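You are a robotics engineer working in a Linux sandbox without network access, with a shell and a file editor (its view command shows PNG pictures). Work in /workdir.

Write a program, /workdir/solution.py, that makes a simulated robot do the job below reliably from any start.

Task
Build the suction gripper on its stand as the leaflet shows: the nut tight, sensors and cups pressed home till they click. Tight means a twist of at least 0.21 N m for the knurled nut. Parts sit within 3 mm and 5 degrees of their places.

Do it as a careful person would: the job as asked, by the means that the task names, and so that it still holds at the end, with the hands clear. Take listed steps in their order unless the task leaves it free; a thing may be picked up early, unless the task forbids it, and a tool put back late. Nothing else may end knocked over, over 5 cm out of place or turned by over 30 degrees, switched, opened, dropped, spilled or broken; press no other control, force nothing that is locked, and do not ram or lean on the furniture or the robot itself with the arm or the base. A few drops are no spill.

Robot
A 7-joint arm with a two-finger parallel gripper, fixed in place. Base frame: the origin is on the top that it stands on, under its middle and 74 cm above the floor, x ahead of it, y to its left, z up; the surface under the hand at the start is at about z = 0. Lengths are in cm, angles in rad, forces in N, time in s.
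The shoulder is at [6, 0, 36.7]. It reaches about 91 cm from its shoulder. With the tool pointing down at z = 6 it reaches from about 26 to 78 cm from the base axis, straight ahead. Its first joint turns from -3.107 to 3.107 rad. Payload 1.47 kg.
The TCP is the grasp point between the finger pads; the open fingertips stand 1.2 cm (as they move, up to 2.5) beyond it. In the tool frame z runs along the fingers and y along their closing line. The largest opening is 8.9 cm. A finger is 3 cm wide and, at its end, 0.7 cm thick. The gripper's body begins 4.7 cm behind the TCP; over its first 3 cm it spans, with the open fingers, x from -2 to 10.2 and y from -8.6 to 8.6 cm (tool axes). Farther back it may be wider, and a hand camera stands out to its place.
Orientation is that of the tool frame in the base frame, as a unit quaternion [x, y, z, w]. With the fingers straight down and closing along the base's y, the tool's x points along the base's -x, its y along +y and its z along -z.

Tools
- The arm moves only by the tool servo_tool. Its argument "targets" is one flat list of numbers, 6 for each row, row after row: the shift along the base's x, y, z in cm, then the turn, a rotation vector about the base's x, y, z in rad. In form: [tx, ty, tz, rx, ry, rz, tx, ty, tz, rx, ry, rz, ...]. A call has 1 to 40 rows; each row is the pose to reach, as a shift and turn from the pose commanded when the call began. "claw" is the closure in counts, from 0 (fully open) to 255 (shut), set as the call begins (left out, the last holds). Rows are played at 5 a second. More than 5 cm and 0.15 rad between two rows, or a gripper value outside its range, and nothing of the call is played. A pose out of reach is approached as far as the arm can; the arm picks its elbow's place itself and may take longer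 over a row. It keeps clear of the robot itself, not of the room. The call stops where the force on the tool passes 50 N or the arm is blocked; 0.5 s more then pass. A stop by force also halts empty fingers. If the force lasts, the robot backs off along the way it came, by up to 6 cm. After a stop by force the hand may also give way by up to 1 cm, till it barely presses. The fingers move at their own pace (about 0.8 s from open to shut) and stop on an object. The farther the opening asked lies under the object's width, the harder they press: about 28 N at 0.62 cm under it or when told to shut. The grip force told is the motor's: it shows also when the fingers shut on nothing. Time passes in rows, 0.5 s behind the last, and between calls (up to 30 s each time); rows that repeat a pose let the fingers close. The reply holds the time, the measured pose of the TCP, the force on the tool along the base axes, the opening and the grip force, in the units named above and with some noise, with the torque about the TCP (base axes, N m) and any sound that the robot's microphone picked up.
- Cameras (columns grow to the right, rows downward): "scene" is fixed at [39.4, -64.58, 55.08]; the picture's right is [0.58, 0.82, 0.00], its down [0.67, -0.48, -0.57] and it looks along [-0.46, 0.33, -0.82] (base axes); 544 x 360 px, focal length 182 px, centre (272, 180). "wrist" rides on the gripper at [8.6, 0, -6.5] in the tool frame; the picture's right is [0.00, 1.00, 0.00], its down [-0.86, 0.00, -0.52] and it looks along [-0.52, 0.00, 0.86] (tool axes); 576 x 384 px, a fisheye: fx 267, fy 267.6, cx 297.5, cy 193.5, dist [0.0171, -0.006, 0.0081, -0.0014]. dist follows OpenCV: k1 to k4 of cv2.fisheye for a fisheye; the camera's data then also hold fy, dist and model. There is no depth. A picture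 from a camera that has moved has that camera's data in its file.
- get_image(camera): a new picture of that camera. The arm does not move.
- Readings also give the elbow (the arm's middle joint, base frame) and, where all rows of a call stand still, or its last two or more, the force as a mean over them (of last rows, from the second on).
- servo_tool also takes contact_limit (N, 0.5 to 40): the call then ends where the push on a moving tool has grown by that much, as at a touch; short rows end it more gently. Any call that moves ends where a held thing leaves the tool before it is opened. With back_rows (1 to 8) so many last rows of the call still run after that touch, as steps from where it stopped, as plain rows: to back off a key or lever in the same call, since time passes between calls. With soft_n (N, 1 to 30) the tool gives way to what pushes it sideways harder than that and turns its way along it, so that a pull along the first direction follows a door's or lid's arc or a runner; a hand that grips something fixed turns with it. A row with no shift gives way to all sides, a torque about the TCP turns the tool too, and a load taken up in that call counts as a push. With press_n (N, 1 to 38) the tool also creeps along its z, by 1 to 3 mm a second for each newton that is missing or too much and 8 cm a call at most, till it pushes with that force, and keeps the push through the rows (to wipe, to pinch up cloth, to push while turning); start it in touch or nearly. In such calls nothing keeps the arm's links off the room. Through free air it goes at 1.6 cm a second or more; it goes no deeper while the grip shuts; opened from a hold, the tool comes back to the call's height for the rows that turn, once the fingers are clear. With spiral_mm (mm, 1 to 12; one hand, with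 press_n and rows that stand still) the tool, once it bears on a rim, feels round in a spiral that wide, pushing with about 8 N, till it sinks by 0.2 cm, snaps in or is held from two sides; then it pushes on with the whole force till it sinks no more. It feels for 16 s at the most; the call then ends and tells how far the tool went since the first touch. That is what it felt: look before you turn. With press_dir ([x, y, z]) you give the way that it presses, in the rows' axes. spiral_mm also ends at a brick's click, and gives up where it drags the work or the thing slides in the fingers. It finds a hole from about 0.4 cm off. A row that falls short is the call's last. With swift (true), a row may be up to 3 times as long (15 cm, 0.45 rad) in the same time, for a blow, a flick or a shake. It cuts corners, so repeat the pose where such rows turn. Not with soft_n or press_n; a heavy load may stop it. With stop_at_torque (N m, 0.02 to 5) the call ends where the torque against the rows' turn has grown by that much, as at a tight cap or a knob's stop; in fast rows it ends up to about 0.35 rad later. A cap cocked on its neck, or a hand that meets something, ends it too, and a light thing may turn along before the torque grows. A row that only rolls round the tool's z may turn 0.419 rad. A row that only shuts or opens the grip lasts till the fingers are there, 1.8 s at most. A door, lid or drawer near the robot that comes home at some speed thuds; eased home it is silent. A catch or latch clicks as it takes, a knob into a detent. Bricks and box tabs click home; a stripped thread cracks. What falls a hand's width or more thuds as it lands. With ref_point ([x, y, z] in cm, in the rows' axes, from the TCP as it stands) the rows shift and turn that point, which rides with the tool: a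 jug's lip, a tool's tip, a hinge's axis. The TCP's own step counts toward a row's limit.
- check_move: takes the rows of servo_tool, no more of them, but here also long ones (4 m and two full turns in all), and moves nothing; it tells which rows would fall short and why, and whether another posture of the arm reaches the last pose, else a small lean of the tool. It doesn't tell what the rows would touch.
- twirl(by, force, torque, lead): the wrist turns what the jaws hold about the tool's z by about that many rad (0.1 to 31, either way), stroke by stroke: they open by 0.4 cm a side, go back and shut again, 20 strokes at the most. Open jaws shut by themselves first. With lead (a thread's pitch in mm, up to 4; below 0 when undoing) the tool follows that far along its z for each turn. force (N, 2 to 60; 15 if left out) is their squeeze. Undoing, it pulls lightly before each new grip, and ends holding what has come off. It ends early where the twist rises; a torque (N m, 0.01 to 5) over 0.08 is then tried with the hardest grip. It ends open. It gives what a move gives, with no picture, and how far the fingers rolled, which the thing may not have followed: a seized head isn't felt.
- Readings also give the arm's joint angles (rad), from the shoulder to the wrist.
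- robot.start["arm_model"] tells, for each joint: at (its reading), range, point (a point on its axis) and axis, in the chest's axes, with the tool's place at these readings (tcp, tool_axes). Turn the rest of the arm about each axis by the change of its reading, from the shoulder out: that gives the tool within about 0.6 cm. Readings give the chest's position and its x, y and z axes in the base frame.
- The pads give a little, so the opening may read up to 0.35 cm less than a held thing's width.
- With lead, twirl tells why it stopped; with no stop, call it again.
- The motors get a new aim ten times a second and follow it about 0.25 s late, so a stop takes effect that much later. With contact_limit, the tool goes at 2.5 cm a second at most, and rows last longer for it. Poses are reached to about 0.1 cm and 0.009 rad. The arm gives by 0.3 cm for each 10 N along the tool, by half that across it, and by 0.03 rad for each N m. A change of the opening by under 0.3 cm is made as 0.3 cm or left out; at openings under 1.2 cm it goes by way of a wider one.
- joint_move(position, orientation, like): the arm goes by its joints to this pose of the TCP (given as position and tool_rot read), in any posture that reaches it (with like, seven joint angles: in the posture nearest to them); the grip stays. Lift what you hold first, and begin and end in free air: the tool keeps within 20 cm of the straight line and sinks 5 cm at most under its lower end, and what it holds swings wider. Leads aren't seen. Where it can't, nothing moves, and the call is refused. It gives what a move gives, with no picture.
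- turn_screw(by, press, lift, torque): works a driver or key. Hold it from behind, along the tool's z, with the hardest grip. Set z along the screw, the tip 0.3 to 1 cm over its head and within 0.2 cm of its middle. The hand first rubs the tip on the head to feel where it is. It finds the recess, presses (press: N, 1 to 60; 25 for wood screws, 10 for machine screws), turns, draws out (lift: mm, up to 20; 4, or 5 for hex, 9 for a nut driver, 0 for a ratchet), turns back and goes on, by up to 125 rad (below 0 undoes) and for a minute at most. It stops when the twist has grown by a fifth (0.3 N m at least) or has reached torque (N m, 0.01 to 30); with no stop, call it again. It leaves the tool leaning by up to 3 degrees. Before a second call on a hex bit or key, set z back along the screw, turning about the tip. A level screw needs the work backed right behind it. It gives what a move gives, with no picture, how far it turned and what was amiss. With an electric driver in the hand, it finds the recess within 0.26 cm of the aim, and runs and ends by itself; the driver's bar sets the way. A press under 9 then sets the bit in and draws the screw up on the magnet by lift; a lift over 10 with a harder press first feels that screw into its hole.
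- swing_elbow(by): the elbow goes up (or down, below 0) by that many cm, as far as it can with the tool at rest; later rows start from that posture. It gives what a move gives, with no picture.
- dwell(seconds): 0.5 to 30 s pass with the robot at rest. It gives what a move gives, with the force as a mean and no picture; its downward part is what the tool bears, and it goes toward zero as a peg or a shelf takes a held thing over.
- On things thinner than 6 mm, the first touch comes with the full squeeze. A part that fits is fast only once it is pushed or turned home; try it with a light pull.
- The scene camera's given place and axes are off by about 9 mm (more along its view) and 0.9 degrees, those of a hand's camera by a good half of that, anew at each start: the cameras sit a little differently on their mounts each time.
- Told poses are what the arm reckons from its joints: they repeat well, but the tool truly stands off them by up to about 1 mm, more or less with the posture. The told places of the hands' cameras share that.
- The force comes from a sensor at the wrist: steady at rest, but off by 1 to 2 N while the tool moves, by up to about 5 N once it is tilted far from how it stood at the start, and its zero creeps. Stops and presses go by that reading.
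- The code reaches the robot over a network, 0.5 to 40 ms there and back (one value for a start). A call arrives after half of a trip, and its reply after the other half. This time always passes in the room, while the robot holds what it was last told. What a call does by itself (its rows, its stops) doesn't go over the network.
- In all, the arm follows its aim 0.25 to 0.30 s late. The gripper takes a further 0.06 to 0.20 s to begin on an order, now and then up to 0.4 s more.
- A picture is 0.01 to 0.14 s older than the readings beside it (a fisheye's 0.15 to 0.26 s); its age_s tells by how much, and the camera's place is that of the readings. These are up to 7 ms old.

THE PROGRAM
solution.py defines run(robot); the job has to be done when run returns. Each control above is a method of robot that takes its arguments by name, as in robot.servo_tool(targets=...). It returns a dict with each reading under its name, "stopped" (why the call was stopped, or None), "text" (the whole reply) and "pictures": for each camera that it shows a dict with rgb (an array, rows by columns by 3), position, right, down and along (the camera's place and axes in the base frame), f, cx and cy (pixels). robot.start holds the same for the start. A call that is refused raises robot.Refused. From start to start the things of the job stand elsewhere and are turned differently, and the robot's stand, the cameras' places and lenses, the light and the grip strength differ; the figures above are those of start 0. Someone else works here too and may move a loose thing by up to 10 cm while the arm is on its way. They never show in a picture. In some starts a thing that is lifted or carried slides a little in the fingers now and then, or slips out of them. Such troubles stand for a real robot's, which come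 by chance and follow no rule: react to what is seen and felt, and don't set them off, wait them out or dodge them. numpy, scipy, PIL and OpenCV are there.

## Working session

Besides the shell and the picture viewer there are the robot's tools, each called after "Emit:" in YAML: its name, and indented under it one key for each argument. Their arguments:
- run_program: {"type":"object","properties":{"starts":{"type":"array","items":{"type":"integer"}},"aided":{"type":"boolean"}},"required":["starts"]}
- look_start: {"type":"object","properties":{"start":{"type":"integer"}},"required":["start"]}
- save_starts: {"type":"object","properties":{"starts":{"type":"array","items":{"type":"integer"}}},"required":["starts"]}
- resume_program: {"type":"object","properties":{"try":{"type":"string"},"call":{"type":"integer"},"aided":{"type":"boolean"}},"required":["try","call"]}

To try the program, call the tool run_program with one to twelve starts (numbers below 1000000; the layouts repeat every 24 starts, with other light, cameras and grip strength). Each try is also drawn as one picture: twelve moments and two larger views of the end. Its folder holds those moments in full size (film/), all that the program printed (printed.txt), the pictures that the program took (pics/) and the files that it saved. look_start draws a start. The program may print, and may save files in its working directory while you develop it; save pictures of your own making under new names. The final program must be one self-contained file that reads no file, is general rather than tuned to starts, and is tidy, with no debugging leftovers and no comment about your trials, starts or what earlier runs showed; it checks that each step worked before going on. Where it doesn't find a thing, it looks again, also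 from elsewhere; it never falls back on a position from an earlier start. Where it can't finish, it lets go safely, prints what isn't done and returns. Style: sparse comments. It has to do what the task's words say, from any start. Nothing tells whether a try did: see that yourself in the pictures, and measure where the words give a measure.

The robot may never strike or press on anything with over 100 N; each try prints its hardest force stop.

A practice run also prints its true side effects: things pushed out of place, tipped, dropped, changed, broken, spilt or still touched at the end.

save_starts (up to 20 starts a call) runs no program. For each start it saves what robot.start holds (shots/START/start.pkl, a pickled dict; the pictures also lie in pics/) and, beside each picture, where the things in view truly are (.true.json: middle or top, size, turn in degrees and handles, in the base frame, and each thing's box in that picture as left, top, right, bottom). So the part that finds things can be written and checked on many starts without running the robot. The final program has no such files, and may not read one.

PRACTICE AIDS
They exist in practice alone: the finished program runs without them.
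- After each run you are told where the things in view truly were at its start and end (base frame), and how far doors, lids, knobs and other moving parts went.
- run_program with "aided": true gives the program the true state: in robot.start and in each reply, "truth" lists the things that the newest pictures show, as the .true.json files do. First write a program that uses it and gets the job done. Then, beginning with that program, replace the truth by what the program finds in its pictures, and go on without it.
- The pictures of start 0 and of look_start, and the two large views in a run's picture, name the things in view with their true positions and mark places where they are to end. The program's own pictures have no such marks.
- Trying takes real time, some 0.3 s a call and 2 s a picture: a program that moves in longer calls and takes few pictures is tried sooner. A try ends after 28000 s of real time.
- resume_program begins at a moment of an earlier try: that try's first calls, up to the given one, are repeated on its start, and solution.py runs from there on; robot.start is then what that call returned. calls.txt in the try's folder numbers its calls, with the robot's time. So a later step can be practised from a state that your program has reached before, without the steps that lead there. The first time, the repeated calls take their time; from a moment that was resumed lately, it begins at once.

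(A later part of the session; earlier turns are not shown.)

```bash
cd /workdir; cat src/10_geometry.py src/20_vision.py
```

```text
"""Builds the suction gripper on its stand. Lengths are in cm, angles in rad, poses are 4 x 4."""
import itertools
from dataclasses import dataclass
from functools import cached_property, lru_cache

import cv2
import numpy as np
from scipy import ndimage
from scipy.spatial.transform import Rotation

X, Y, Z = np.eye(3)


# ---------------------------------------------------------------- geometry

def unit(v):
    return v / (np.linalg.norm(v, axis=-1, keepdims=True) + 1e-12)


def wrap(a):
    return (a + np.pi) % (2 * np.pi) - np.pi


def heading(v):
    return np.arctan2(v[1], v[0])


def angle(a, b):
    return np.arccos(np.clip(unit(a) @ unit(b), -1, 1))


def pose(at=(0, 0, 0), turn=(0, 0, 0)):
    T = np.eye(4)
    T[:3, :3] = cv2.Rodrigues(np.array(turn, float))[0]
    T[:3, 3] = at
    return T


def from_axes(at, x, z):
    z = unit(np.asarray(z, float))
    y = unit(np.cross(z, x))
    T = np.eye(4)
    T[:3] = np.column_stack([np.cross(y, z), y, z, at])
    return T


def inv(T):
    return np.linalg.inv(T)


def apply(T, P):
    return np.asarray(P, float) @ T[:3, :3].T + T[:3, 3]


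def shifted(T, d):
    return pose(d) @ T


def turn_between(A, B):
    return Rotation.from_matrix(B[:3, :3] @ A[:3, :3].T).as_rotvec()


def ring(r, z=0.0, n=24, at=(0, 0)):
    a = (np.arange(n) + 0.5) * 2 * np.pi / n
    return np.column_stack([at[0] + r * np.cos(a), at[1] + r * np.sin(a), np.full(n, z)])


# ---------------------------------------------------------------- shapes

STEEL, DARK, RED, BRASS, WHITE, SLATE = range(6)
# The mix of R, G and B in which each material stands out; steel can be lighter or darker than its ground.
CONTRAST = np.array([[0.6, 0.4, 0], [-0.33, -0.33, -0.34], [1, -0.5, -0.5], [0.5, 0.5, -1], [0.6, 0.4, 0],
                     [0, -0.3, -0.7]])


def box(material, x, y, z):
    lo, hi = np.array([sorted(x), sorted(y), sorted(z)]).T
    return [[*(lo + hi) / 2, *(hi - lo) / 2, 0, 0, material]]


def lathe(material, *profile, at=(0, 0)):
    return [[*at, (z0 + z1) / 2, (r0 + r1) / 2, (r0 + r1) / 2, (z1 - z0) / 2, 1, (r1 - r0) / (z1 - z0), material]
            for (r0, z0), (r1, z1) in zip(profile, profile[1:]) if z1 > z0]


def disc(material, r, z0, z1, at=(0, 0)):
    return lathe(material, (r, z0), (r, z1), at=at)


class Shape:
    """Boxes and upright cones, with round marks (x, y, z, radius, material) on their top faces."""

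    def __init__(self, solids, marks=(), pitch=0.5):
        s = np.array(solids, float)
        self.mid, self.half, self.round, self.slope = s[:, :3], s[:, 3:6], s[:, 6] > 0, s[:, 7]
        self.material = s[:, 8].astype(int)
        self.marks, self.pitch = marks, pitch
        reach = self.half + np.outer(abs(self.slope) * self.half[:, 2], [1, 1, 0])
        self.lo, self.hi = (self.mid - reach).min(0), (self.mid + reach).max(0)
        self.centre = (self.lo + self.hi) / 2

    def distances(self, P):
        q = P[:, None, :] - self.mid
        d = abs(q) - self.half
        r = self.round
        level = np.clip(q[:, r, 2], -self.half[r, 2], self.half[r, 2])
        d[:, r, 0] = np.hypot(q[:, r, 0], q[:, r, 1]) - self.half[r, 0] - self.slope[r] * level
        d[:, r, 1] = -99
        return np.linalg.norm(np.maximum(d, 0), axis=2) + np.minimum(d.max(2), 0)

    @lru_cache(256)
    def shells(self):
        """Points all over the surface of each solid."""
        out = []
        for mid, half, is_round, slope in zip(self.mid, self.half, self.round, self.slope):
            step = max(0.4, min(half.min(), 1.5), half.max() / 8)
            ticks = [np.linspace(-h, h, int(np.ceil(2 * h / step)) + 1) for h in half]
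            if is_round:
                out.append(np.vstack([mid + ring(half[0] + slope * z, z, 12) for z in ticks[2]]))
            else:
                P = np.stack(np.meshgrid(*ticks), -1).reshape(-1, 3)
                out.append(mid + P[(abs(P) > half - 1e-6).any(1)])
        return out

    @cached_property
    def skin(self):
        return np.vstack(self.shells())

    @lru_cache(64)
    def creases(self):
        """Points on the sharp edges: rows of point, both faces' normals and material."""
        rows = []
        for mid, half, is_round, slope, material in zip(self.mid, self.half, self.round, self.slope, self.material):
            if is_round:
                for s in (-1, 1):
                    r = half[0] + s * slope * half[2]
                    for n in ring(1, n=max(12, int(2 * np.pi * r / self.pitch))):
                        rows.append([*(mid + r * n + s * half[2] * Z), *(s * Z), *unit(n - slope * Z), material])
                continue
            for k, s, t in itertools.product(range(3), (-1, 1), (-1, 1)):
                along, a, b = np.roll(np.eye(3), -k, 0)
                n = max(1, int(2 * half[k] / self.pitch))
                for u in (np.arange(n) + 0.5) * 2 / n - 1:
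                    rows.append([*(mid + half * (u * along + s * a + t * b)), *(s * a), *(t * b), material])
        return np.array(rows)

    def contour(self, eye):
        """Outline as seen from eye: points, tangents, outward directions, materials, and which are marks."""
        c = self.creases()
        P, a, b = c[:, :3], c[:, 3:6], c[:, 6:9]
        keep = ((eye - P) * a).sum(1) * ((eye - P) * b).sum(1) < 0
        rows = [np.column_stack([P, np.cross(a, b), a + b, c[:, 9], np.zeros(len(c))])[keep]]
        for i in np.flatnonzero(self.round):
            e, r, h, slope = eye - self.mid[i], self.half[i, 0], self.half[i, 2], self.slope[i]
            k = (r + slope * e[2]) / (np.hypot(e[0], e[1]) + 1e-9)
            count = max(1, int(2 * np.hypot(h, h * slope) / self.pitch))
            for side in (-1, 1) if abs(k) < 1 else ():
                t = heading(e) + side * np.arccos(k)
                n = np.array([np.cos(t), np.sin(t), 0])
                rows += [[*(self.mid[i] + (r + slope * z) * n + z * Z), *(Z + slope * n), *(n - slope * Z),
                          self.material[i], 0] for z in ((np.arange(count) + 0.5) * 2 / count - 1) * h]
        for x, y, z, r, material in self.marks:
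            if unit(eye - (x, y, z))[2] > 0.3:
                rows += [[*((x, y, z) + r * n), -n[1], n[0], 0, *n, material, 1] for n in ring(1, n=12)]
        rows = np.vstack(rows)
        P, tangent = rows[:, :3], unit(rows[:, 3:6])
        out = unit(np.cross(tangent, eye - P))
        out *= np.sign((out * rows[:, 6:9]).sum(1))[:, None]
        return P, tangent, out, rows[:, 9].astype(int), rows[:, 10] > 0


def h_frame(material, thick):
    return (box(material, (-4.32, 4.32), (-1.79, 1.79), (0, thick))
            + box(material, (4.32, 6.68), (-5.48, 5.48), (0, thick))
            + box(material, (-6.68, -4.32), (-5.48, 5.48), (0, thick)))


CORNERS = [(x, y) for x in (-5.5, 5.5) for y in (-4.2, 4.2)]
GROMMETS = [(-5.5, 0), (5.5, 0)]
BLOCK_TOP = 6.2
HOLDER_TOP = 1.6
SHAPES = {
    'stand': Shape(box(SLATE, (-5.97, 5.97), (-4.49, 4.49), (0, 1)) + box(SLATE, (-8.18, 8.18), (-1.2, 1.2), (0, 0.5))
                   + disc(DARK, 2.45, 1, 3) + disc(STEEL, 3.6, 3, 3.7)
                   + box(STEEL, (-2.98, 2.98), (-1.88, 1.88), (3.7, BLOCK_TOP))
                   + box(STEEL, (-1.9, 1.9), (-3.1, -1.88), (4.3, 5.4)) + disc(STEEL, 0.4, BLOCK_TOP, 10.75),
                   [(x, 0, 0.8, 0.47, WHITE) for x in (-7.15, 7.15)]),
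    'holder': Shape(box(DARK, (-10, 10), (-7.5, 7.5), (0, 0.4)) + box(WHITE, (-10, 10), (-7.5, 7.5), (0.4, HOLDER_TOP)),
                    pitch=1.0),
    'leaflet': Shape(box(WHITE, (-21, 21), (0, 29.7), (-0.3, 0)), pitch=1.5),
    'carrier': Shape(h_frame(STEEL, 1.0) + disc(STEEL, 1.1, 1.0, 2.4),
                     [(x, y, 1.0, 0.44, DARK) for x, y in CORNERS] + [(0, 0, 2.4, 0.46, DARK)]),
    'guide': Shape(h_frame(RED, 0.8), [(x, y, 0.8, 0.47, DARK) for x, y in CORNERS + [(0, 0)]]),
    'stem': Shape(disc(STEEL, 0.39, 0, 0.93) + disc(BRASS, 0.78, 0.93, 2.32) + disc(STEEL, 0.39, 2.32, 5.5)
                  + disc(STEEL, 0.27, 5.5, 6.28), pitch=0.2),
    'sensor': Shape(disc(STEEL, 0.58, 0, 1.2) + disc(STEEL, 0.93, 1.2, 1.45) + disc(RED, 0.69, 1.45, 3.93), pitch=0.2),
    'cup': Shape(lathe(DARK, (0.83, 0), (0.83, 1.0), (1.16, 1.32), (0.82, 1.68), (1.29, 2.13), (1.29, 2.19)), pitch=0.2),
    'nut': Shape(disc(STEEL, 0.8, 0, 0.5) + disc(STEEL, 1.36, 0.5, 1.52), [(0, 0, 1.52, 0.42, DARK)], pitch=0.2),
    'plinth': Shape(box(DARK, (-14.5, 14), (-9, 22), (7.3, 10)) + disc(DARK, 10, 0, 7.3)
                    + disc(WHITE, 7, 10, 45, (6, 0)) + disc(DARK, 4, 10, 90, (-11, 17))),
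    'wall': Shape(box(WHITE, (0, 20), (-200, 200), (-10, 200))),
}


def tip_depth(width):
    """How far the fingertips stand beyond the TCP; they move on an arc."""
    return np.sqrt(5.5 ** 2 - (width / 2 - 0.9) ** 2) - 3.0


@lru_cache(256)
def hand_shape(width, with_camera=True):
    g, tip = width / 2, tip_depth(width)
    solids = (box(WHITE, (-3.8, 3.8), (-5.3, 5.3), (-16, -6.5)) + box(WHITE, (-5, 5), (-5, 5), (-30, -16))
              + box(DARK, (-6.6, -3.8), (-2.5, 2.5), (-16, -9)) + box(DARK, (3.8, 8), (-0.9, 0.9), (-15, -9)))
    for s in (-1, 1):
        for outer, back, front in ((0.7, 1.9, 0), (1.3, 4.2, 1.9), (2.0, 5.6, 4.2), (3.3, 6.5, 5.6),
                                   (min(5.0, 8.7 - g), 10, 6.5)):
            solids += box(DARK, (-1.52, 1.52), (s * g, s * (g + outer)), (tip - back, tip - front))
    if with_camera:
        solids += box(DARK, (7, 10.3), (-1.9, 1.9), (-10.5, -5.3)) + box(DARK, (7, 11.9), (-1.9, 1.9), (-10.5, -7))
    return Shape(solids)


class Body:
    def __init__(self, kind, T, shape=None):
        self.kind, self.T, self.shape = kind, T, shape or SHAPES[kind]
        self.score, self.seen = 0.0, 0

    @property
    def centre(self):
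        return apply(self.T, self.shape.centre)

    @property
    def axis(self):
        return self.T[:3, 2]

    def near(self, P, within):
        """Indices of the points that may lie within that distance, and their distances to each solid."""
        q = (P - self.T[:3, 3]) @ self.T[:3, :3]
        i = np.flatnonzero(((q > self.shape.lo - within) & (q < self.shape.hi + within)).all(1))
        return i, self.shape.distances(q[i])

    def gap(self, P, within=2.5):
        i, d = self.near(P, within)
        return min(d.min(), within) if len(i) else within


# ---------------------------------------------------------------- pictures

TABLE_BLUE = np.array([70, 100, 145])
SOLID, BLACK, SCARLET, ORANGE, YELLOW, LIGHT, EDGE = range(7)


def ramp(v, zero, one):
    return np.clip((v - zero) / (one - zero), 0, 1)


def white_balance(picture):
    """The gains that bring the table top to its standard colour."""
    rgb = cv2.blur(np.asarray(picture['rgb'], np.float32), (5, 5)).reshape(-1, 3)
    rgb = rgb[rgb[:, 2] > 50]
    blueness = rgb[:, 2] / (rgb[:, 0] + 1)
    return (TABLE_BLUE / np.median(rgb[blueness > 0.85 * np.percentile(blueness, 95)], 0)).astype(np.float32)


class View:
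    """A picture, with the tool's pose and the hand's opening when it was taken."""

    def __init__(self, picture, tool, width, mount, gains):
        self.data, self.tool = picture, tool
        self.rgb = np.asarray(picture['rgb'], np.float32) * gains
        self.told = from_axes(picture['position'], picture['right'], picture['along'])
        self.T = self.told @ mount
        self.hand = Body('hand', tool, hand_shape(round(width, 1), False))

    @cached_property
    def tones(self):
        """How well each pixel fits each tone, from 0 to 1; SOLID is all that is not table."""
        r, g, b = cv2.split(cv2.GaussianBlur(self.rgb, (0, 0), 0.7))
        level, warmth, hue = (r + g + b) / 3, (r - b) / (r + b + 10), (g - b) / np.maximum(r - b, 1)
        solid, warm = ramp(warmth, -0.26, -0.14), ramp(warmth, 0.14, 0.26)
        return [solid, ramp(warmth, -0.3, -0.2) * ramp(level, 55, 38), warm * ramp(hue, 0.22, 0.12),
                warm * ramp(hue, 0.1, 0.2) * ramp(hue, 0.58, 0.48), warm * ramp(hue, 0.48, 0.58),
                solid * (1 - warm) * ramp(level, 60, 95), ramp(np.hypot(*np.gradient(level)), 1, 9)]

    def unhidden(self, bodies):
        """1 where the picture shows neither the hand nor what stands tall of these bodies."""
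        mask = np.ones(self.rgb.shape[:2], np.float32)
        for body in [self.hand, *bodies]:
            for P in body.shape.shells():
                P = apply(body.T, P)
                if P[:, 2].max() > 2.5:
                    uv = self.project(P)[(P - self.eye) @ self.T[:3, 2] > 0.5]
                    if len(uv) > 2:
                        cv2.fillConvexPoly(mask, cv2.convexHull(uv.round().astype(np.int32)), 0)
        return cv2.erode(mask, np.ones((5, 5)))

    @property
    def eye(self):
        return self.T[:3, 3]

    def project(self, P, T=None):
        T, c = self.T if T is None else T, self.data
        q = (P - T[:3, 3]) @ T[:3, :3]
        r = np.hypot(q[..., 0], q[..., 1]) + 1e-9
        if c.get('model') == 'fisheye':
            t = np.arctan2(r, q[..., 2])
            k, t2 = c['dist'], np.minimum(t * t, 2.0)
            scale = t * (1 + t2 * (k[0] + t2 * (k[1] + t2 * (k[2] + t2 * k[3])))) / r
        else:
            scale = 1 / np.maximum(q[..., 2], 1e-3)
        return np.stack([c['cx'] + c['f'] * scale * q[..., 0], c['cy'] + c.get('fy', c['f']) * scale * q[..., 1]], -1)

    def inside(self, uv, border=4):
        c, (h, w) = self.data, self.rgb.shape[:2]
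        u, v = uv[..., 0], uv[..., 1]
        ok = (u > border) & (u < w - 1 - border) & (v > border) & (v < h - 1 - border)
        if c.get('model') == 'fisheye':
            ok &= np.hypot(u - c['cx'], v - c['cy']) < 1.07 * c['f'] - border
        return ok

    def sample(self, image, uv):
        return cv2.remap(image, uv.astype(np.float32), None, cv2.INTER_LINEAR)

    def outline(self, body, others):
        """The visible outline of a body: points and tangents in its frame, picture normals, materials."""
        P, tangent, out, material, is_mark = body.shape.contour(apply(inv(body.T), self.eye))
        W = apply(body.T, P)
        uv = self.project(W)
        i = np.flatnonzero(self.inside(uv, 6))
        lift = np.where(is_mark[i, None], 0.12 * Z, 0.05 * out[i])
        start = apply(body.T, P[i] + lift)
        ray = unit(start - self.eye)
        steps = np.sinh(np.linspace(-2.9, 2.4, 60)) * 1.6
        steps = np.maximum(steps, 2 - np.linalg.norm(start - self.eye, axis=1)[:, None])
        line = (start[:, None] + steps[..., None] * ray[:, None]).reshape(-1, 3)
        row, ahead = np.repeat(np.arange(len(i)), steps.shape[1]), steps.ravel() < 0.01
        lost = np.zeros(len(i), bool)
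        for other in [body] + [b for b in others if b is not body] + [self.hand]:
            margin = 0 if other is body else 0.2 if other is self.hand else 0.03
            j, d = other.near(line, margin + 0.01)
            same = (other.shape.material == material[i][row[j], None]) & ~is_mark[i][row[j], None]
            lost[row[j][((d < margin) & (ahead[j, None] | same)).any(1)]] = True
        i = i[~lost & (W[i, 2] > -0.3)]
        along = unit(self.project(apply(body.T, P[i] + 0.02 * tangent[i])) - uv[i])
        normal = along[:, ::-1] * (1, -1)
        normal *= np.sign(((self.project(apply(body.T, P[i] + 0.02 * out[i])) - uv[i]) * normal).sum(1))[:, None]
        return P[i], normal, material[i]

    def find_edges(self, uv, normal, material, span):
        """The likeliest edge across each outline point: its offset in px and its strength."""
        s = np.arange(-2 * span - 3, 2 * span + 4) / 2
        along = normal[:, ::-1] * (1, -1)
        colour = sum(self.sample(self.rgb, (uv + k * along)[:, None] + s[:, None] * normal[:, None])
                     for k in (-1, 0, 1)) / 3
        drop = colour[:, :-4] - colour[:, 4:]
        step = (drop * CONTRAST[material][:, None]).sum(2)
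        steel = material == STEEL
        step[steel] = np.linalg.norm(drop[steel], axis=2) / 1.7
        s = s[2:-2]
        peak = (step[:, 1:-1] >= step[:, :-2]) & (step[:, 1:-1] >= step[:, 2:])
        weighed = np.sqrt(np.maximum(step[:, 1:-1], 0)) * peak * np.exp(-0.5 * (s[1:-1] / (0.8 * span)) ** 2)
        k, n = weighed.argmax(1) + 1, np.arange(len(uv))
        a, b, c = step[n, k - 1], step[n, k], step[n, k + 1]
        offset = s[k] + 0.25 * np.clip((a - c) / np.minimum(a - 2 * b + c, -1e-6), -1, 1)
        return offset, np.where(weighed.max(1) > 0, b, 0)


def solve(residuals, spread, weights, scale, start=None):
    """Robust Gauss-Newton; spread is the prior deviation of each unknown from zero."""
    spread = np.asarray(spread, float)
    x = np.zeros(len(spread)) if start is None else np.array(start, float)
    free = np.flatnonzero(spread > 0)
    r = residuals(x)
    J = np.column_stack([(residuals(x + 1e-4 * np.eye(len(x))[k]) - r) / 1e-4 for k in free])
    prior, dx = np.diag(spread[free] ** -2.0), np.zeros(len(free))
    for _ in range(5):
        w = weights / (1 + ((r + J @ dx) / scale) ** 2) ** 2
        dx = -np.linalg.solve(J.T @ (w[:, None] * J) + prior, J.T @ (w * r) + prior @ x[free])
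    x[free] += dx
    return x


class Match:
    """The edges that a view shows along a body's outline."""

    def __init__(self, view, body, others):
        self.view, self.body = view, body
        self.P, self.normal, self.material = view.outline(body, others)

    def search(self, span):
        uv = self.view.project(apply(self.body.T, self.P))
        self.offset, strength = self.view.find_edges(uv, self.normal, self.material, span)
        self.found = uv + self.offset[:, None] * self.normal
        self.weight = np.clip((strength - 4) / 16, 0, 1)

    def misses(self, T, camera=None):
        return ((self.view.project(apply(T, self.P), camera) - self.found) * self.normal).sum(1)


def matches(bodies, views, others):
    found = [Match(view, body, others) for body in bodies for view in views]
    return [m for m in found if len(m.P) >= 6]


def nudged(T, x, about, axes=np.eye(3)):
    """T after a shift x[:3] and a turn x[3:] about a point, both in the given axes."""
    return pose(about + axes @ x[:3], axes @ x[3:]) @ pose(-about) @ T


def support(found):
    """The share of the outline that lies on an edge of the right kind."""
    for m in found:
        m.search(2)
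    hits = [m.weight / (1 + (m.offset / 0.8) ** 4) for m in found]
    return float(np.concatenate(hits).mean()) if hits else 0.0


def fit(body, views, others, spread, spans=(6, 4, 3, 2, 2), axes=np.eye(3), about=None):
    """Moves the body onto the edges in the views, as far as spread (3 shifts, 3 turns) allows."""
    T0, x, found = body.T, np.zeros(6), []
    about = body.centre if about is None else about
    for k, span in enumerate(spans):
        if k in (0, len(spans) - 2):
            found = matches([body], views, others)
        if not found:
            break
        for m in found:
            m.search(span)
        x = solve(lambda x: np.concatenate([m.misses(nudged(T0, x, about, axes)) for m in found]), spread,
                  np.concatenate([m.weight for m in found]), span / 2, x)
        body.T = nudged(T0, x, about, axes)
    body.score, body.seen = support(found), sum(len(m.P) for m in found)
    return body


def calibrate(bodies, views, others, mount, spans=(8, 6, 4, 3, 2, 2)):
    """Fits the camera's true seat on the hand together with bodies that lie on the table."""
    x = np.r_[mount[:3, 3], turn_between(np.eye(4), mount), np.zeros(6 * len(bodies))]
    spread = np.r_[[0.6] * 3, [0.012] * 3, [2, 2, 0.02, 0, 0, 0.2] * len(bodies)]
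    starts = [(b.T, b.centre) for b in bodies]

    def place(x):
        return {b: nudged(T, x[6 * k + 6:6 * k + 12], about) for k, (b, (T, about)) in enumerate(zip(bodies, starts))}

    def residuals(x):
        T, seat = place(x), pose(x[:3], x[3:6])
        return np.concatenate([m.misses(T[m.body], m.view.told @ seat) for m in found])

    for k, span in enumerate(spans):
        if k in (0, len(spans) - 3):
            found = matches(bodies, views, others)
        for m in found:
            m.search(span)
        x = solve(residuals, spread, np.concatenate([m.weight for m in found]), span / 2, x)
        mount = pose(x[:3], x[3:6])
        for view in views:
            view.T = view.told @ mount
        for body, T in place(x).items():
            body.T = T
    return mount
```

```bash
cd /workdir; cat src/30_search.py src/40_world.py
```

```text
# ---------------------------------------------------------------- finding things

class Map:
    """The views laid onto a grid over the table, in the axes of a frame."""

    def __init__(self, frame, x, y, step, views, cover=()):
        self.frame, self.step, self.views = frame, step, views
        self.x, self.y = np.meshgrid(np.arange(*x, step), np.arange(*y, step))
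        self.points = apply(frame, np.dstack([self.x, self.y, 0 * self.x]))
        self.open = [view.unhidden(cover) for view in views]

    def layer(self, tone, z, unseen=0.0):
        """The mean of a tone over the views that see each point at height z."""
        P = self.points + np.multiply.outer(z, Z)
        total, weight = 0.01 * unseen, 0.01
        for view, mask in zip(self.views, self.open):
            uv = view.project(P)
            w = view.inside(uv) * view.sample(mask, uv) * 900 / ((P - view.eye) ** 2).sum(2)
            total, weight = total + w * view.sample(view.tones[tone], uv), weight + w
        return (total / weight).astype(np.float32)

    def peaks(self, layer, pattern, radius, turns, count, apart, allowed=True):
        """Where a pattern fits best; pattern(P) gives pairs of a region and its weight."""
        ticks = np.arange(-round(radius / self.step), round(radius / self.step) + 1) * self.step
        P = np.dstack([*np.meshgrid(ticks, ticks), np.zeros((len(ticks),) * 2)]).reshape(-1, 3)
        scores = []
        for turn in turns:
            kernel = sum(w * region / region.sum() for region, w in pattern(apply(pose(turn=-turn * Z), P)))
            scores.append(cv2.filter2D(layer, -1, kernel.reshape(len(ticks), -1).astype(np.float32)))
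        best, which, out = np.where(allowed, np.max(scores, 0), 0), np.argmax(scores, 0), []
        while len(out) < count and best.max() > 0.1:
            at = np.unravel_index(best.argmax(), best.shape)
            out.append((best[at], self.frame @ pose((self.x[at], self.y[at], 0), turns[which[at]] * Z)))
            best[np.hypot(self.x - self.x[at], self.y - self.y[at]) < apart] = 0
        return out


def section(kind, z):
    def pattern(P):
        d = SHAPES[kind].distances(P + z * Z).min(1)
        return (d < 0, 1), ((d > 0.5) & (d < 1.6), -1)
    return pattern


def leaflet_foot(P):
    x, y = abs(P[:, 0]), P[:, 1]
    strip = (y > 0.2) & (y < 1.7)
    return (strip & (x < 21), 1), ((y < -0.2) & (y > -1.7) & (x < 21), -0.6), (strip & (x > 21) & (x < 24), -0.4)


ON_TABLE = (1.5, 1.5, 0.02, 0, 0, 0.12)


def find_flat(kind, grid, tone, z, others, count=3):
    """The best fit of a thing that lies flat on the table and looks the same after half a turn."""
    found = [Body(kind, T) for _, T in grid.peaks(grid.layer(tone, z), section(kind, z - 0.1), 15,
                                                  np.arange(0, np.pi, np.pi / 36), count, 6)]
    for body in found:
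        fit(body, nearest_views(grid.views, body.centre, 4), others, ON_TABLE, (8, 6, 4, 3, 2, 2))
    return max(found, key=lambda b: b.score * min(b.seen, 60), default=None)


def find_leaflet(frame, views):
    grid = Map(frame, (-40, 40), (0, 36), 0.5, views)
    found = grid.peaks(grid.layer(SOLID, 0.4, 0.5), leaflet_foot, 25, np.arange(-0.2, 0.21, 0.02), 1, 5,
                       (abs(grid.x) < 10) & (grid.y > 10) & (grid.y < 26))
    score, T = found[0] if found else (0, frame @ pose(17 * Y))
    leaflet = Body('leaflet', T @ pose(turn=(np.pi / 2 - 0.47) * X))
    leaflet.score = score
    return leaflet


def find_stand(views):
    """The stand, with its y toward the leaflet."""
    plinth = [Body('plinth', np.eye(4))]
    grid = Map(np.eye(4), (-50, 85), (-85, 85), 0.5, views, plinth)
    stand = find_flat('stand', grid, SOLID, 1.0, plinth, 5)
    if stand:
        stand.T = max(stand.T, stand.T @ pose(turn=np.pi * Z), key=lambda T: find_leaflet(T, views).score)
    return stand


def nearest_views(views, point, count):
    seeing = [v for v in views if v.inside(v.project(point), 12)]
    return sorted(seeing, key=lambda v: np.linalg.norm(v.eye - point))[:count]


# Each small part's tone, where that lies along its axis, and the tilts at which the part comes to rest.
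LOOKS = {'stem': (YELLOW, 1.62, (0, 1.66)), 'sensor': (ORANGE, 2.7, (0, 1.66, 1.29, np.pi)),
         'cup': (BLACK, 1.2, (0, 1.34, np.pi)), 'nut': (LIGHT, 1.1, (0, np.pi / 2, np.pi))}


def mark(part):
    return apply(part.T, LOOKS[part.kind][1] * Z) if part.kind in LOOKS else part.centre


def tilt(part):
    return angle(part.axis, Z)


def resting(kind, at, lean=0.0, turn=0.0):
    """A part that rests on the level of at, with its toned middle above it."""
    part = Body(kind, pose(turn=turn * Z) @ pose(turn=lean * Y))
    part.T[:3, 3] = at - (*mark(part)[:2], apply(part.T, part.shape.skin)[:, 2].min())
    return part


def spot(P):
    return (r < 0.6, 1), ((r > 1.7) & (r < 2.3), -0.8)


def washer(P):
    return ((r > 1.2) & (r < 1.5), 0.7), (r < 0.5, 0.5), ((r > 0.7) & (r < 1.05), -0.7), ((r > 2) & (r < 2.4), -0.5)


def best_rest(kind, at, views, others):
    """Tries each way in which the part can rest near a point."""
    views, found = nearest_views(views, at, 4), []
    for lean in LOOKS[kind][2]:
        lying = np.sin(lean) > 0.1
        for turn in np.arange(0, 6.28, np.pi / 3) if lying else [0]:
            found.append(fit(resting(kind, at, lean, turn), views, others, (0.5, 0.5, 0.03, 0, 0, 0.5 * lying),
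                             (6, 4, 3, 2)))
        if found[0].score > 0.85:
            break
    best = max(found, key=merit)
    if 0.2 < best.score < 0.7 and len(views) > 1:
        starts = [Body(kind, best.T)] + [resting(kind, at * (1, 1, 0) + max(at[2] - 1, 0.2) * Z, 0.45, turn)
                                         for turn in np.arange(4) * np.pi / 2]
        leaning = max((fit(b, views, others, (0.5, 0.5, 0.4, 0.25, 0.25, 0.25), (6, 4, 3, 3, 2, 2)) for b in starts), key=merit)
        if merit(leaning) > merit(best) + 0.12:
            return leaning
    return best


def merit(part):
    return part.score * part.seen / (part.seen + 5) - 0.04 * (tilt(part) > 0.1)


# ---------------------------------------------------------------- the work place

COUNTS = {'carrier': 1, 'guide': 1, 'stem': 4, 'sensor': 2, 'cup': 4, 'nut': 1}
FRAMES = ('carrier', 'guide')
# The least share of its outline that must show for a part to count as seen.
PLAIN = {'carrier': 0.35, 'guide': 0.35, 'stem': 0.3, 'sensor': 0.38, 'cup': 0.42, 'nut': 0.4}
LINK_RADIUS = 6.0


class World:
    """What is known of the table and the things on it."""

    def __init__(self):
        self.plinth = Body('plinth', np.eye(4))
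        self.stand = self.holder = self.leaflet = self.table = self.bare = None
        self.walls, self.loose, self.mounted = [], [], []

    @property
    def things(self):
        return [b for b in (self.plinth, self.stand, self.holder, self.leaflet) if b] + self.mounted + self.loose

    def lacking(self, kind):
        return COUNTS[kind] - sum(b.kind == kind for b in self.mounted + self.loose)

    def floor(self, P, below):
        """The height of the highest surface, up to below, that a part at each point would rest on."""
        flat, top = P.reshape(-1, 3) * (1, 1, 0), np.zeros(P.size // 3)
        for body in self.things:
            if body.kind in ('stand', 'holder', *FRAMES) and tilt(body) < 0.1:
                wide = body.shape.half[:, 0] > 1.15
                for z in set((body.shape.mid + body.shape.half)[wide, 2] + body.T[2, 3]):
                    i, d = body.near(flat + (z - 0.15) * Z, 0)
                    i = i[(d.min(1) < 0) & (z < below)]
                    top[i] = np.maximum(top[i], z)
        return top.reshape(P.shape[:-1])

    def find_bounds(self, views):
        """The leaflet, the bare table, and walls at its back and far end."""
        frame = self.stand.T
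        self.leaflet = find_leaflet(frame, views)
        self.table = Map(frame, (-70, 80), (-60, 50), 1.0, views)
        bare = cv2.morphologyEx(np.uint8(self.table.layer(SOLID, 0, 1) < 0.35), cv2.MORPH_OPEN, np.ones((3, 3)))
        labels = ndimage.label(bare)[0]
        self.bare = labels == np.bincount(labels[labels > 0], minlength=1).argmax()
        x, y = self.table.x[self.bare], self.table.y[self.bare]
        self.extent = min(x.min(), -45), max(x.max(), 45), min(y.min(), -25), max(y.max(), 27)
        self.walls = [Body('wall', frame @ pose(self.extent[1] * X)),
                      Body('wall', frame @ pose(self.extent[3] * Y, np.pi / 2 * Z))]

    def find_frames(self, views):
        self.holder = None
        grid = Map(self.stand.T, self.extent[:2], self.extent[2:], 0.5, views, self.things)
        self.holder = find_flat('holder', grid, LIGHT, HOLDER_TOP, self.things)
        for kind, tone, z in (('guide', SCARLET, 0.8), ('carrier', LIGHT, 1.0)):
            if self.lacking(kind):
                frame = find_flat(kind, grid, tone, z, self.things, 4)
                if frame and merit(frame) > PLAIN[kind]:
                    self.loose.append(frame)

    def find_small(self, views, below=2.0):
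        """Finds the small parts that are lacking, on surfaces up to a height."""
        x0, x1, y0, y1 = np.add(self.extent, (1, -1, 2, -2)) if below < 3 else (-9, 9, -8, 8)
        cover = [b for b in self.things if b.kind not in LOOKS] if below < 3 else ()
        grid = Map(self.stand.T, (x0, x1), (y0, y1), 0.3, views, cover)
        floor = self.floor(grid.points, below)
        card = apply(inv(self.leaflet.T), grid.points)
        allowed = (abs(card[..., 0]) > 22) | (card[..., 1] < -0.4)
        for kind, (tone, _, leans) in LOOKS.items():
            if not self.lacking(kind):
                continue
            searches = [(tone, spot, mark(resting(kind, 0 * Z, lean))[2]) for lean in leans[:2]]
            seeds = []
            for tone, pattern, z in searches + [(EDGE, washer, 1.5)] * (kind == 'nut'):
                peaks = [T[:3, 3] for _, T in grid.peaks(grid.layer(tone, floor + z), pattern, 2.5, [0], 30, 1.5, allowed)]
                peaks = [at + self.floor(at, below) * Z for at in peaks]
                seeds += enumerate(at for at in peaks if self.is_free(at + z * Z, 0.5))
            found, tried = [], []
            for _, at in sorted(seeds, key=lambda seed: seed[0]):
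                if all(np.linalg.norm(at - p) > 1.2 for p in tried) and len(tried) < self.lacking(kind) + 5:
                    tried.append(at)
                    found.append(best_rest(kind, at, views, self.things))
                    if sum(merit(b) > PLAIN[kind] + 0.15 for b in found) >= self.lacking(kind):
                        break
            self.tried = getattr(self, 'tried', []) + found  # DEBUG
            for part in sorted(found, key=merit, reverse=True):
                if self.lacking(kind) and merit(part) > PLAIN[kind] and self.is_free(mark(part), 0.3):
                    self.loose.append(part)

    def is_free(self, point, margin):
        return min(b.gap(point[None]) for b in self.things) > margin

    def free_spots(self, part, count=4):
        """Places on the bare table, in easy reach and far from other things."""
        P = self.table.points.reshape(-1, 3)
        room = ndimage.distance_transform_edt(self.bare).ravel()
        for body in self.loose:
            if body is not part:
                i, d = body.near(P + 0.5 * Z, 10)
                room[i] = np.minimum(room[i], d.min(1))
        reach = np.linalg.norm((P - SHOULDER)[:, :2], axis=1)
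        to_stand = np.linalg.norm(P - self.stand.T[:3, 3], axis=1)
        need = 7 if part.kind in FRAMES else 2.5
        value = (np.minimum(room - need, 5) - 0.4 * np.maximum(abs(reach - 50) - 5, 0) - 0.02 * to_stand
                 - 0.5 * np.maximum(17 + need - to_stand, 0) - 0.5 * np.maximum(self.table.y.ravel() - 3, 0))
        value[room < need + 1] = -99
        spots = []
        while len(spots) < count and value.max() > -99:
            spots.append(P[value.argmax()] * (1, 1, 0))
            value[np.linalg.norm(P - spots[-1], axis=1) < 7] = -99
        return spots

    def clearance(self, tool, width, links=(), load=None, skip=(), extra=()):
        """The least gap, up to 2.5, of the hand, the arm's links and a carried part from all else.

        Heights are known better than places, so what lies beneath counts as farther."""
        hand = Body('hand', tool, hand_shape(round(width, 1)))
        skin = apply(tool, hand.shape.skin)
        gap = min(2.5, (skin[:, 2] * np.where(hand.shape.skin[:, 2] > -3, 6, 0.7)).min())
        carried = None if load is None else apply(load.T, load.shape.skin) + 0.5 * Z
        for body in [b for b in self.things + self.walls if b not in skip] + list(extra):
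            if body.kind not in COUNTS:
                gap = min(gap, body.gap(skin + 0.3 * Z), 9 if load is None else body.gap(carried))
            elif np.linalg.norm(body.centre - tool[:3, 3]) < 40:
                points = apply(body.T, body.shape.skin)
                gap = min(gap, hand.gap(points - 0.3 * Z * (body.kind in FRAMES)),
                          9 if load is None else load.gap(points - 0.5 * Z * (body.kind in FRAMES)))
            if len(links) and body is not self.plinth:
                gap = min(gap, body.gap(links, LINK_RADIUS + 2.5) - LINK_RADIUS, links[:, 2].min() - LINK_RADIUS)
        return gap
```

```bash
cd /workdir; cat src/50_arm.py src/60_plan.py
```

```text
# ---------------------------------------------------------------- the arm

SHOULDER = np.array([6, 0, 36.7])
CAMERA = np.array([8.6, 0, -6.5])
OPEN = 8.89
CRUISE = 7.0


class Mishap(Exception):
    """A step did not go as planned."""


def pitched(at, turn, pitch=0.0):
    """The tool pointing down with its camera toward the heading turn, then swung toward that side by pitch."""
    return pose(at, turn * Z) @ pose(turn=-pitch * Y) @ pose(turn=np.pi * X)


def azimuth(point):
    return heading(point[:3] - SHOULDER)


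class Chain:
    """The arm's kinematics, with the elbow kept up."""

    def __init__(self, start):
        model, axes = start['arm_model'], np.array(start['chest axes'])
        chest = from_axes(start['chest position'], axes[0], axes[2])
        self.at, self.range = np.array(model['at']), np.array(model['range'])
        self.points, self.axes = apply(chest, model['point']), unit(np.array(model['axis']) @ chest[:3, :3].T)
        self.home = chest @ from_axes(model['tcp'], model['tool_axes'][0], model['tool_axes'][2])

    def forward(self, q):
        T, points, axes = np.eye(4), [], []
        for point, axis, turn in zip(self.points, self.axes, q - self.at):
            points.append(apply(T, point))
            axes.append(T[:3, :3] @ axis)
            step = pose(turn=turn * axis)
            step[:3, 3] = point - step[:3, :3] @ point
            T = T @ step
        return T @ self.home, np.array(points), np.array(axes)

    def links(self, q):
        """Points along the forearm and the wrist."""
        tool, points, _ = self.forward(q)
        return np.vstack([np.linspace(points[3], points[4], 5), apply(tool, -24 * Z)])

    def inverse(self, goal, seed=None):
        """Joint angles for a pose, or None where it is out of easy reach."""
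        wrist = apply(goal, -24.7 * Z)
        if not 14 < np.linalg.norm(wrist - SHOULDER) < 72:
            return None
        if seed is None:
            a = azimuth(wrist)
            found = [self.inverse(goal, [a, 0.3, 0, 1.9, 0, bend, wrap(a - heading(goal[:3, 0]))]) for bend in (0.9, -0.5)]
            return min((q for q in found if q is not None), key=lambda q: abs(q[4]), default=None)
        q, free = np.array(seed, float), [0, 1, 3, 4, 5, 6]
        for _ in range(25):
            tool, points, axes = self.forward(q)
            error = np.r_[goal[:3, 3] - tool[:3, 3], 30 * cv2.Rodrigues(goal[:3, :3] @ tool[:3, :3].T)[0].ravel()]
            if np.linalg.norm(error) < 0.1:
                q[6] = wrap(q[6])
                inside = (q > self.range[:, 0] + 0.04).all() and (q < self.range[:, 1] - 0.04).all()
                easy = abs(q[6]) < 2.6 and abs(q[4]) < 2.0 and np.linalg.norm(points[4] - SHOULDER) < 63.8
                return q if inside and easy else None
            J = np.vstack([np.cross(axes, tool[:3, 3] - points).T, 30 * axes.T])[:, free]
            step = np.linalg.solve(J.T @ J + 2 * np.eye(6), J.T @ error)
            q[free] += step * min(1, 0.5 / abs(step).max())
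        return None


class Arm:
    """Moves the hand and keeps track of what it holds."""

    def __init__(self, robot, world):
        self.robot, self.world, self.chain = robot, world, Chain(robot.start)
        self.mount, self.gains = np.eye(4), white_balance(robot.start['pictures']['wrist'])
        self.held = self.hold = None
        self.note(robot.start)

    def note(self, reply):
        self.tool = pose(reply['position'], Rotation.from_quat(reply['tool_rot']).as_rotvec())
        self.width, self.q = reply['width'], np.array(reply['joint angles'])
        self.force, self.stopped = np.array(reply['ft_force']), reply['stopped']
        self.heard = ' '.join(line for line in reply['text'].splitlines() if line.startswith('heard'))
        debug_reply(self, reply)  # DEBUG
        if self.held:
            self.held.T = self.tool @ self.hold
            if self.width < 0.4:
                part, self.held = self.held, None
                raise Mishap(f'the {part.kind} slipped out')
        return reply

    def look(self):
        return View(self.robot.get_image(camera='wrist')['pictures']['wrist'], self.tool, self.width, self.mount,
                    self.gains)

    def shift(self, by, turn=(0, 0, 0), step=3.0, rest=0, **options):
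        count = int(np.ceil(max(np.linalg.norm(by) / step, np.linalg.norm(turn) / 0.12, 1)))
        count = min(count, 40 - rest)
        rows = np.outer(np.minimum(np.arange(1, count + rest + 1) / count, 1), np.r_[by, turn])
        self.note(self.robot.servo_tool(targets=rows.ravel().tolist(), **options))

    def line(self, goal, **options):
        self.shift(goal[:3, 3] - self.tool[:3, 3], turn_between(self.tool, goal), **options)

    def off(self, goal):
        return np.linalg.norm(goal[:3, 3] - self.tool[:3, 3]) + 10 * np.linalg.norm(turn_between(self.tool, goal))

    def set_width(self, width):
        self.shift(0 * Z, claw=int(np.clip(round((OPEN - width) / OPEN * 255), 0, 255)))

    def gap(self, tool, q=None, width=None):
        load = self.held and Body(self.held.kind, tool @ self.hold)
        links = () if q is None else self.chain.links(q)
        return self.world.clearance(tool, width or self.width, links, load, [self.held])

    def lowest(self, tool):
        points = hand_shape(round(self.width, 1)).skin
        if self.held:
            points = np.vstack([points, apply(self.hold, self.held.shape.skin)])
        return apply(tool, points)[:, 2].min()

    def raised(self, tool, q, level):
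        """The pose lifted till its lowest point is at a level, and moved toward easy reach where need be."""
        rise = level - self.lowest(tool)
        if rise < 0.2:
            return tool, q
        out = (tool[:3, 3] - SHOULDER) * (1, 1, 0)
        for slide in (0, 3, 6, 10):
            T = shifted(tool, rise * Z + unit(out) * slide * np.sign(45 - np.linalg.norm(out)))
            found = self.chain.inverse(T, q)
            if found is not None:
                return T, found
        return tool, q

    def route(self, goal, q):
        """The lowest clear way: up, across by the joints, and down."""
        routes = []
        for level in (0, 9, 12, 16, 20, 25, 30):
            (a, qa), (b, qb) = self.raised(self.tool, self.q, level), self.raised(goal, q, level)
            count = int(abs(qb - qa) @ (30, 30, 20, 20, 10, 10, 5)) + 2
            gaps = [self.gap(shifted(T, f * (U - T)[:3, 3])) + 1 for T, U in ((self.tool, a), (goal, b))
                    for f in (0.25, 0.5, 0.75) if T is not U]
            for between in np.linspace(qa, qb, count)[1:-1]:
                T = self.chain.forward(between)[0]
                gaps.append(min(self.gap(T, between), self.lowest(T) - CRUISE + 2.5))
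                if gaps[-1] < 0.3:
                    break
            routes.append((min(gaps, default=2.5), a, b, qb))
            if routes[-1][0] > 1.5:
                break
        best = max(routes, key=lambda r: r[0])
        if best[0] < 0.3:
            raise Mishap('there is no clear way')
        return best[1:]

    def travel(self, goal):
        q = self.chain.inverse(goal)
        if q is None:
            raise Mishap('a place is out of reach')
        a, b, qb = self.route(goal, q)
        if self.off(a) > 0.3:
            self.line(a)
        self.swing(b, qb)
        self.line(goal, rest=2)
        if self.off(goal) > 0.6:
            raise Mishap('the arm did not get there')

    def swing(self, goal, q):
        try:
            self.note(self.robot.joint_move(position=goal[:3, 3].tolist(), like=q.tolist(),
                                            orientation=Rotation.from_matrix(goal[:3, :3]).as_quat().tolist()))
        except self.robot.Refused:
            say('   refused', self.q.round(2), q.round(2))  # DEBUG
            for between in np.linspace(self.q, q, int(abs(q - self.q).sum() / 0.4) + 2)[1:]:
                self.line(self.chain.forward(between)[0])
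                if self.stopped:
                    break
        say('   swing miss', (self.q - q).round(2)) if abs(self.q - q).max() > 0.15 else 0  # DEBUG
        if self.stopped:
            raise Mishap('the arm was stopped on its way')

    def creep(self, goal, limit=4.0, step=0.5, tries=3):
        """Goes straight to a pose till it touches; tells how far short of it the hand ends."""
        for _ in range(tries):
            self.line(goal, step=step, contact_limit=limit)
            if not self.stopped or self.off(goal) < 0.35:
                break
        return np.linalg.norm(goal[:3, 3] - self.tool[:3, 3])

    def look_at(self, point, distance, turn=0.0, pitches=(0.35, 0.0, 0.7)):
        """A list of one picture of a point, from that far and turned about as asked; empty where it can't."""
        ray = np.array([-np.sin(0.35), 0, np.cos(0.35)])
        for back, aside, pitch in itertools.product((0, 5), (0, 0.7, -0.7, 1.4, -1.4, 2.2, -2.2), pitches):
            T = pitched(point, azimuth(point) + turn + aside, pitch) @ pose(-CAMERA - (distance + back) * ray)
            q = self.chain.inverse(T)
            if q is not None and self.gap(T, q) > 2 and self.lowest(T) > CRUISE:
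                try:
                    self.travel(T)
                    return [self.look()]
                except Mishap as trouble:
                    say('   look_at', trouble)  # DEBUG
                    if self.stopped:
                        raise
        return []


# ---------------------------------------------------------------- grasps

# Where each part may be held: the point, its width there, how far the fingertips reach past it, and the cost.
GRIPS = {'stem': [((0, 0, 4.4), 0.78, 1.1, 0), ((0, 0, 1.62), 1.56, 0.7, 0.6)],
         'sensor': [((0, 0, 3.0), 1.38, 0.9, 0), ((0, 0, 2.3), 1.38, 0.75, 0.3)],
         'cup': [((0, 0, 1.65), 2.58, 1.4, 0), ((0, 0, 1.2), 2.58, 1.0, 0.3)],
         'nut': [((0, 0, 1.0), 2.72, 0.7, 0)]}
for kind, half in (('carrier', 0.5), ('guide', 0.4)):
    GRIPS[kind] = [((0, 0, half), 3.58, half - 0.12, 0)] + [((x, y, half), 2.36, half - 0.12, 1)
                                                           for x in (-5.5, 5.5) for y in (-3.9, 3.9)]


@dataclass
class Grasp:
    tool: np.ndarray
    width: float
    point: np.ndarray
    cost: float
    opening: float = 0.0
    way: list = None
    place: np.ndarray = None


def lean_in_hand(tool, part):
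    """The angle by which the part's axis leans from the tool's back toward its camera."""
    return np.arctan2(part.axis @ tool[:3, 0], -part.axis @ tool[:3, 2])


def closing_lines(part, point):
    R = part.T[:3, :3]
    if part.kind in FRAMES:
        return [s * R[:, 1 if point[0] == 0 else 0] for s in (1, -1)]
    level = unit(np.cross(Z, part.axis if tilt(part) > 0.1 and tilt(part) < 3.04 else part.centre - SHOULDER))
    level = unit(level - (level @ part.axis) * part.axis)
    lines = [pose(turn=a * part.axis)[:3, :3] @ level for a in np.arange(24) * np.pi / 12]
    return [y for y in lines if abs(y[2]) < 0.3]


class Planner:
    def __init__(self, world, chain):
        self.world, self.chain = world, chain

    def grasps(self, part, straight=False):
        """All ways to hold a part, or those along its axis, that keep the fingertips off what it rests on."""
        floor = apply(part.T, part.shape.skin)[:, 2].min()
        for local, width, depth, cost in GRIPS[part.kind][:1 if straight else None]:
            point = apply(part.T, local)
            for y in closing_lines(part, local):
                down = unit(y[2] * y - Z)
                turns = [] if straight or part.kind in FRAMES else [t / 10 for t in range(-7, 13) if t or tilt(part) > 0.1]
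                downs = [np.cos(t) * down + np.sin(t) * np.cross(y, down) for t in turns]
                for z in downs + [-part.axis] * bool(tilt(part) < 0.7):
                    x = np.cross(y, z)
                    turned = abs(wrap(heading(x) - azimuth(point)))
                    effort = cost + 2 * abs(y[2]) + angle(z, -Z) * (1 + 0.7 * abs(np.sin(turned))) + 0.15 * turned
                    for aside in (0, 0.3, 0.6, 0.9) if abs(x[2]) > 0.15 else (0, 0.45, -0.45, 0.9, -0.9):
                        room = point[2] - floor - 0.12 - (1.52 - aside) * abs(x[2]) - abs(y[2]) * (width / 2 + 1.4)
                        past = min(depth, room / -z[2])
                        if past > min(depth, 0.45) - 0.05:
                            at = point + np.copysign(1, x[2]) * aside * x + (past - tip_depth(width)) * z
                            hold = min(past / min(depth, 0.8), (1.52 - abs(aside)) / 0.8, 1)
                            yield Grasp(from_axes(at, x, z), width, point, effort + 2 * (1 - hold) + 0.4 * abs(aside))

    def ways(self, tool, rise):
        """Ways from a pose up to free air: straight, or first out from under something."""
        yield 0, [tool, shifted(tool, rise * Z)]
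        out = azimuth(tool[:, 3]) + np.pi * (np.linalg.norm((tool[:3, 3] - SHOULDER)[:2]) > 45)
        for length, turn in itertools.product((4, 8), (0, 0.8, -0.8, 1.6, -1.6, 3.1)):
            side = length * np.array([np.cos(out + turn), np.sin(out + turn), 0])
            yield 0.5, [tool] + [shifted(tool, d) for d in (0.8 * Z, 0.8 * Z + side, rise * Z + side)]

    def free_way(self, part, tool, opening, width, extra=()):
        """A way along which the open hand and the hand with the part both pass, with its cost; or None."""
        world, hold = self.world, inv(tool) @ part.T
        gap = world.clearance(tool, opening, skip=[part], extra=extra)
        if gap < 0.25 or Body('hand', tool, hand_shape(round(opening, 1))).gap(apply(part.T, part.shape.skin)) < 0.1:
            return None
        q = self.chain.inverse(tool)
        if q is None or world.clearance(tool, width, self.chain.links(q), skip=[part], extra=extra) < 0.2:
            return None
        low = min(apply(part.T, part.shape.skin)[:, 2].min(), tool[2, 3] - 2.5)
        for cost, way in self.ways(tool, max(CRUISE + 0.3 - low, 5)):
            if any(self.chain.inverse(T, q) is None for T in way[1:]):
                continue
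            least = gap
            for a, b in zip(way, way[1:]):
                for d in np.linspace(0 * Z, (b - a)[:3, 3], int(np.linalg.norm((b - a)[:3, 3])) + 2)[1:]:
                    if least >= 0.25:
                        T = shifted(a, d)
                        least = min(least, world.clearance(T, opening, skip=[part], extra=extra),
                                    world.clearance(T, width, (), Body(part.kind, T @ hold), [part], extra) + 0.2)
            if least >= 0.25:
                return cost + 2 * max(0.85 - least, 0) + 0.5 * max(abs(q[6]) - 1.8, 0) + 0.4 * abs(q[4]), way
        return None

    def cheapest(self, part, options, extra=()):
        """The best of pairs of a grasp and the pitch at which to set the part down (None to keep it)."""
        best, places = None, {}
        for cost, grasp, pitch in sorted(options, key=lambda option: option[0]):
            if best and cost > best.cost - 0.05:
                break
            for more, slack in ((0, 1.5), (0.5, 0.8)):
                found = self.free_way(part, grasp.tool, grasp.width + slack, grasp.width, extra)
                if found and (not best or cost + more + found[0] < best.cost):
                    place = None if pitch is None else self.place(part, grasp, pitch, places)
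                    if pitch is None or place is not None:
                        best = Grasp(grasp.tool, grasp.width, grasp.point, cost + more + found[0], grasp.width + slack,
                                     found[1], place)
                if found:
                    break
        return best

    def set_down(self, part, hold, width, at, turn, pitch):
        """The tool's pose that brings a held part's middle over a point of the table, and the part's drop from it."""
        tool = pitched(0 * Z, turn, pitch)
        low = apply(tool @ hold, part.shape.skin)[:, 2].min()
        drop = max(0, low + 0.12 - apply(tool, hand_shape(round(width, 1)).skin)[:, 2].min())
        return shifted(tool, at - (*apply(tool @ hold, part.shape.centre)[:2], low - drop)), drop

    def place(self, part, grasp, pitch, cache):
        hold = inv(grasp.tool) @ part.T
        if 'spots' not in cache:
            cache['spots'] = self.world.free_spots(part)
        for at, turn in itertools.product(cache['spots'], (0, 0.6, -0.6, 1.57, -1.57)):
            tool, drop = self.set_down(part, hold, grasp.width, at, azimuth(at) + turn, pitch)
            q = self.chain.inverse(tool)
            if q is not None and self.chain.inverse(shifted(tool, 7.5 * Z), q) is not None and self.world.clearance(
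                    tool, grasp.width + 1.5, self.chain.links(q), Body(part.kind, tool @ hold), [part]) > 0.45:
                return tool
        return None

    def direct(self, part, extra=()):
        """A grasp along the part's axis, from which it can be mounted."""
        return self.cheapest(part, [(g.cost, g, None) for g in self.grasps(part, True)], extra)

    def aside(self, part):
        """A grasp and a place that bring the part into the open, and as near to upright as one move can."""
        grasps, now = list(self.grasps(part)), tilt(part)
        on_side = max(LOOKS[part.kind][2][1], np.pi / 2) if part.kind in LOOKS else now
        for lean in [0] + [on_side] * bool(now > 2.2) + [now] * bool(now > 0.7):
            options = []
            for g, sign in itertools.product(grasps, (1, -1) if lean else (0,)):
                pitch = wrap(lean_in_hand(g.tool, part) + sign * lean)
                if -0.8 < pitch < 1.2:
                    tool, drop = self.set_down(part, inv(g.tool) @ part.T, g.width, 0 * Z, 0, pitch)
                    case = apply(tool, [(10.3, 0, -5.3), (11.9, 0, -7), (-6.6, 0, -9), (-5, 0, -30)])[:, 2].min()
                    if drop < 0.25 and case > 0.7:
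                        options.append((g.cost + max(0.7 * pitch, -pitch) + 3 * drop, g, pitch))
            best = self.cheapest(part, options)
            if best:
                return best
        return None

    def over(self, part, hold, seat, stand):
        """The tool's pose with the held part in its seat."""
        if part.kind in FRAMES:
            turns = (0, np.pi)
        else:
            seat = pose(seat[:3, 3])
            now = heading((seat @ inv(hold))[:3, 0])
            turns = heading(stand[:3, 0]) - now + np.array([0, 0.5, -0.5, 1.1, -1.1, 1.57, -1.57, 2.2, -2.2, 3.14])
        options = []
        for turn in turns:
            tool = seat @ pose(turn=turn * Z) @ inv(hold)
            q = self.chain.inverse(tool)
            if q is not None:
                gap = self.world.clearance(shifted(tool, 0.5 * Z), GRIPS[part.kind][0][1] + 1.2, self.chain.links(q))
                options.append((0.1 * len(options) + max(abs(q[6]) - 1.5, 0) + 3 * max(0.5 - gap, 0), tool))
        if not options:
            raise Mishap(f'the seat of the {part.kind} is out of reach')
        return min(options, key=lambda option: option[0])[1]
```

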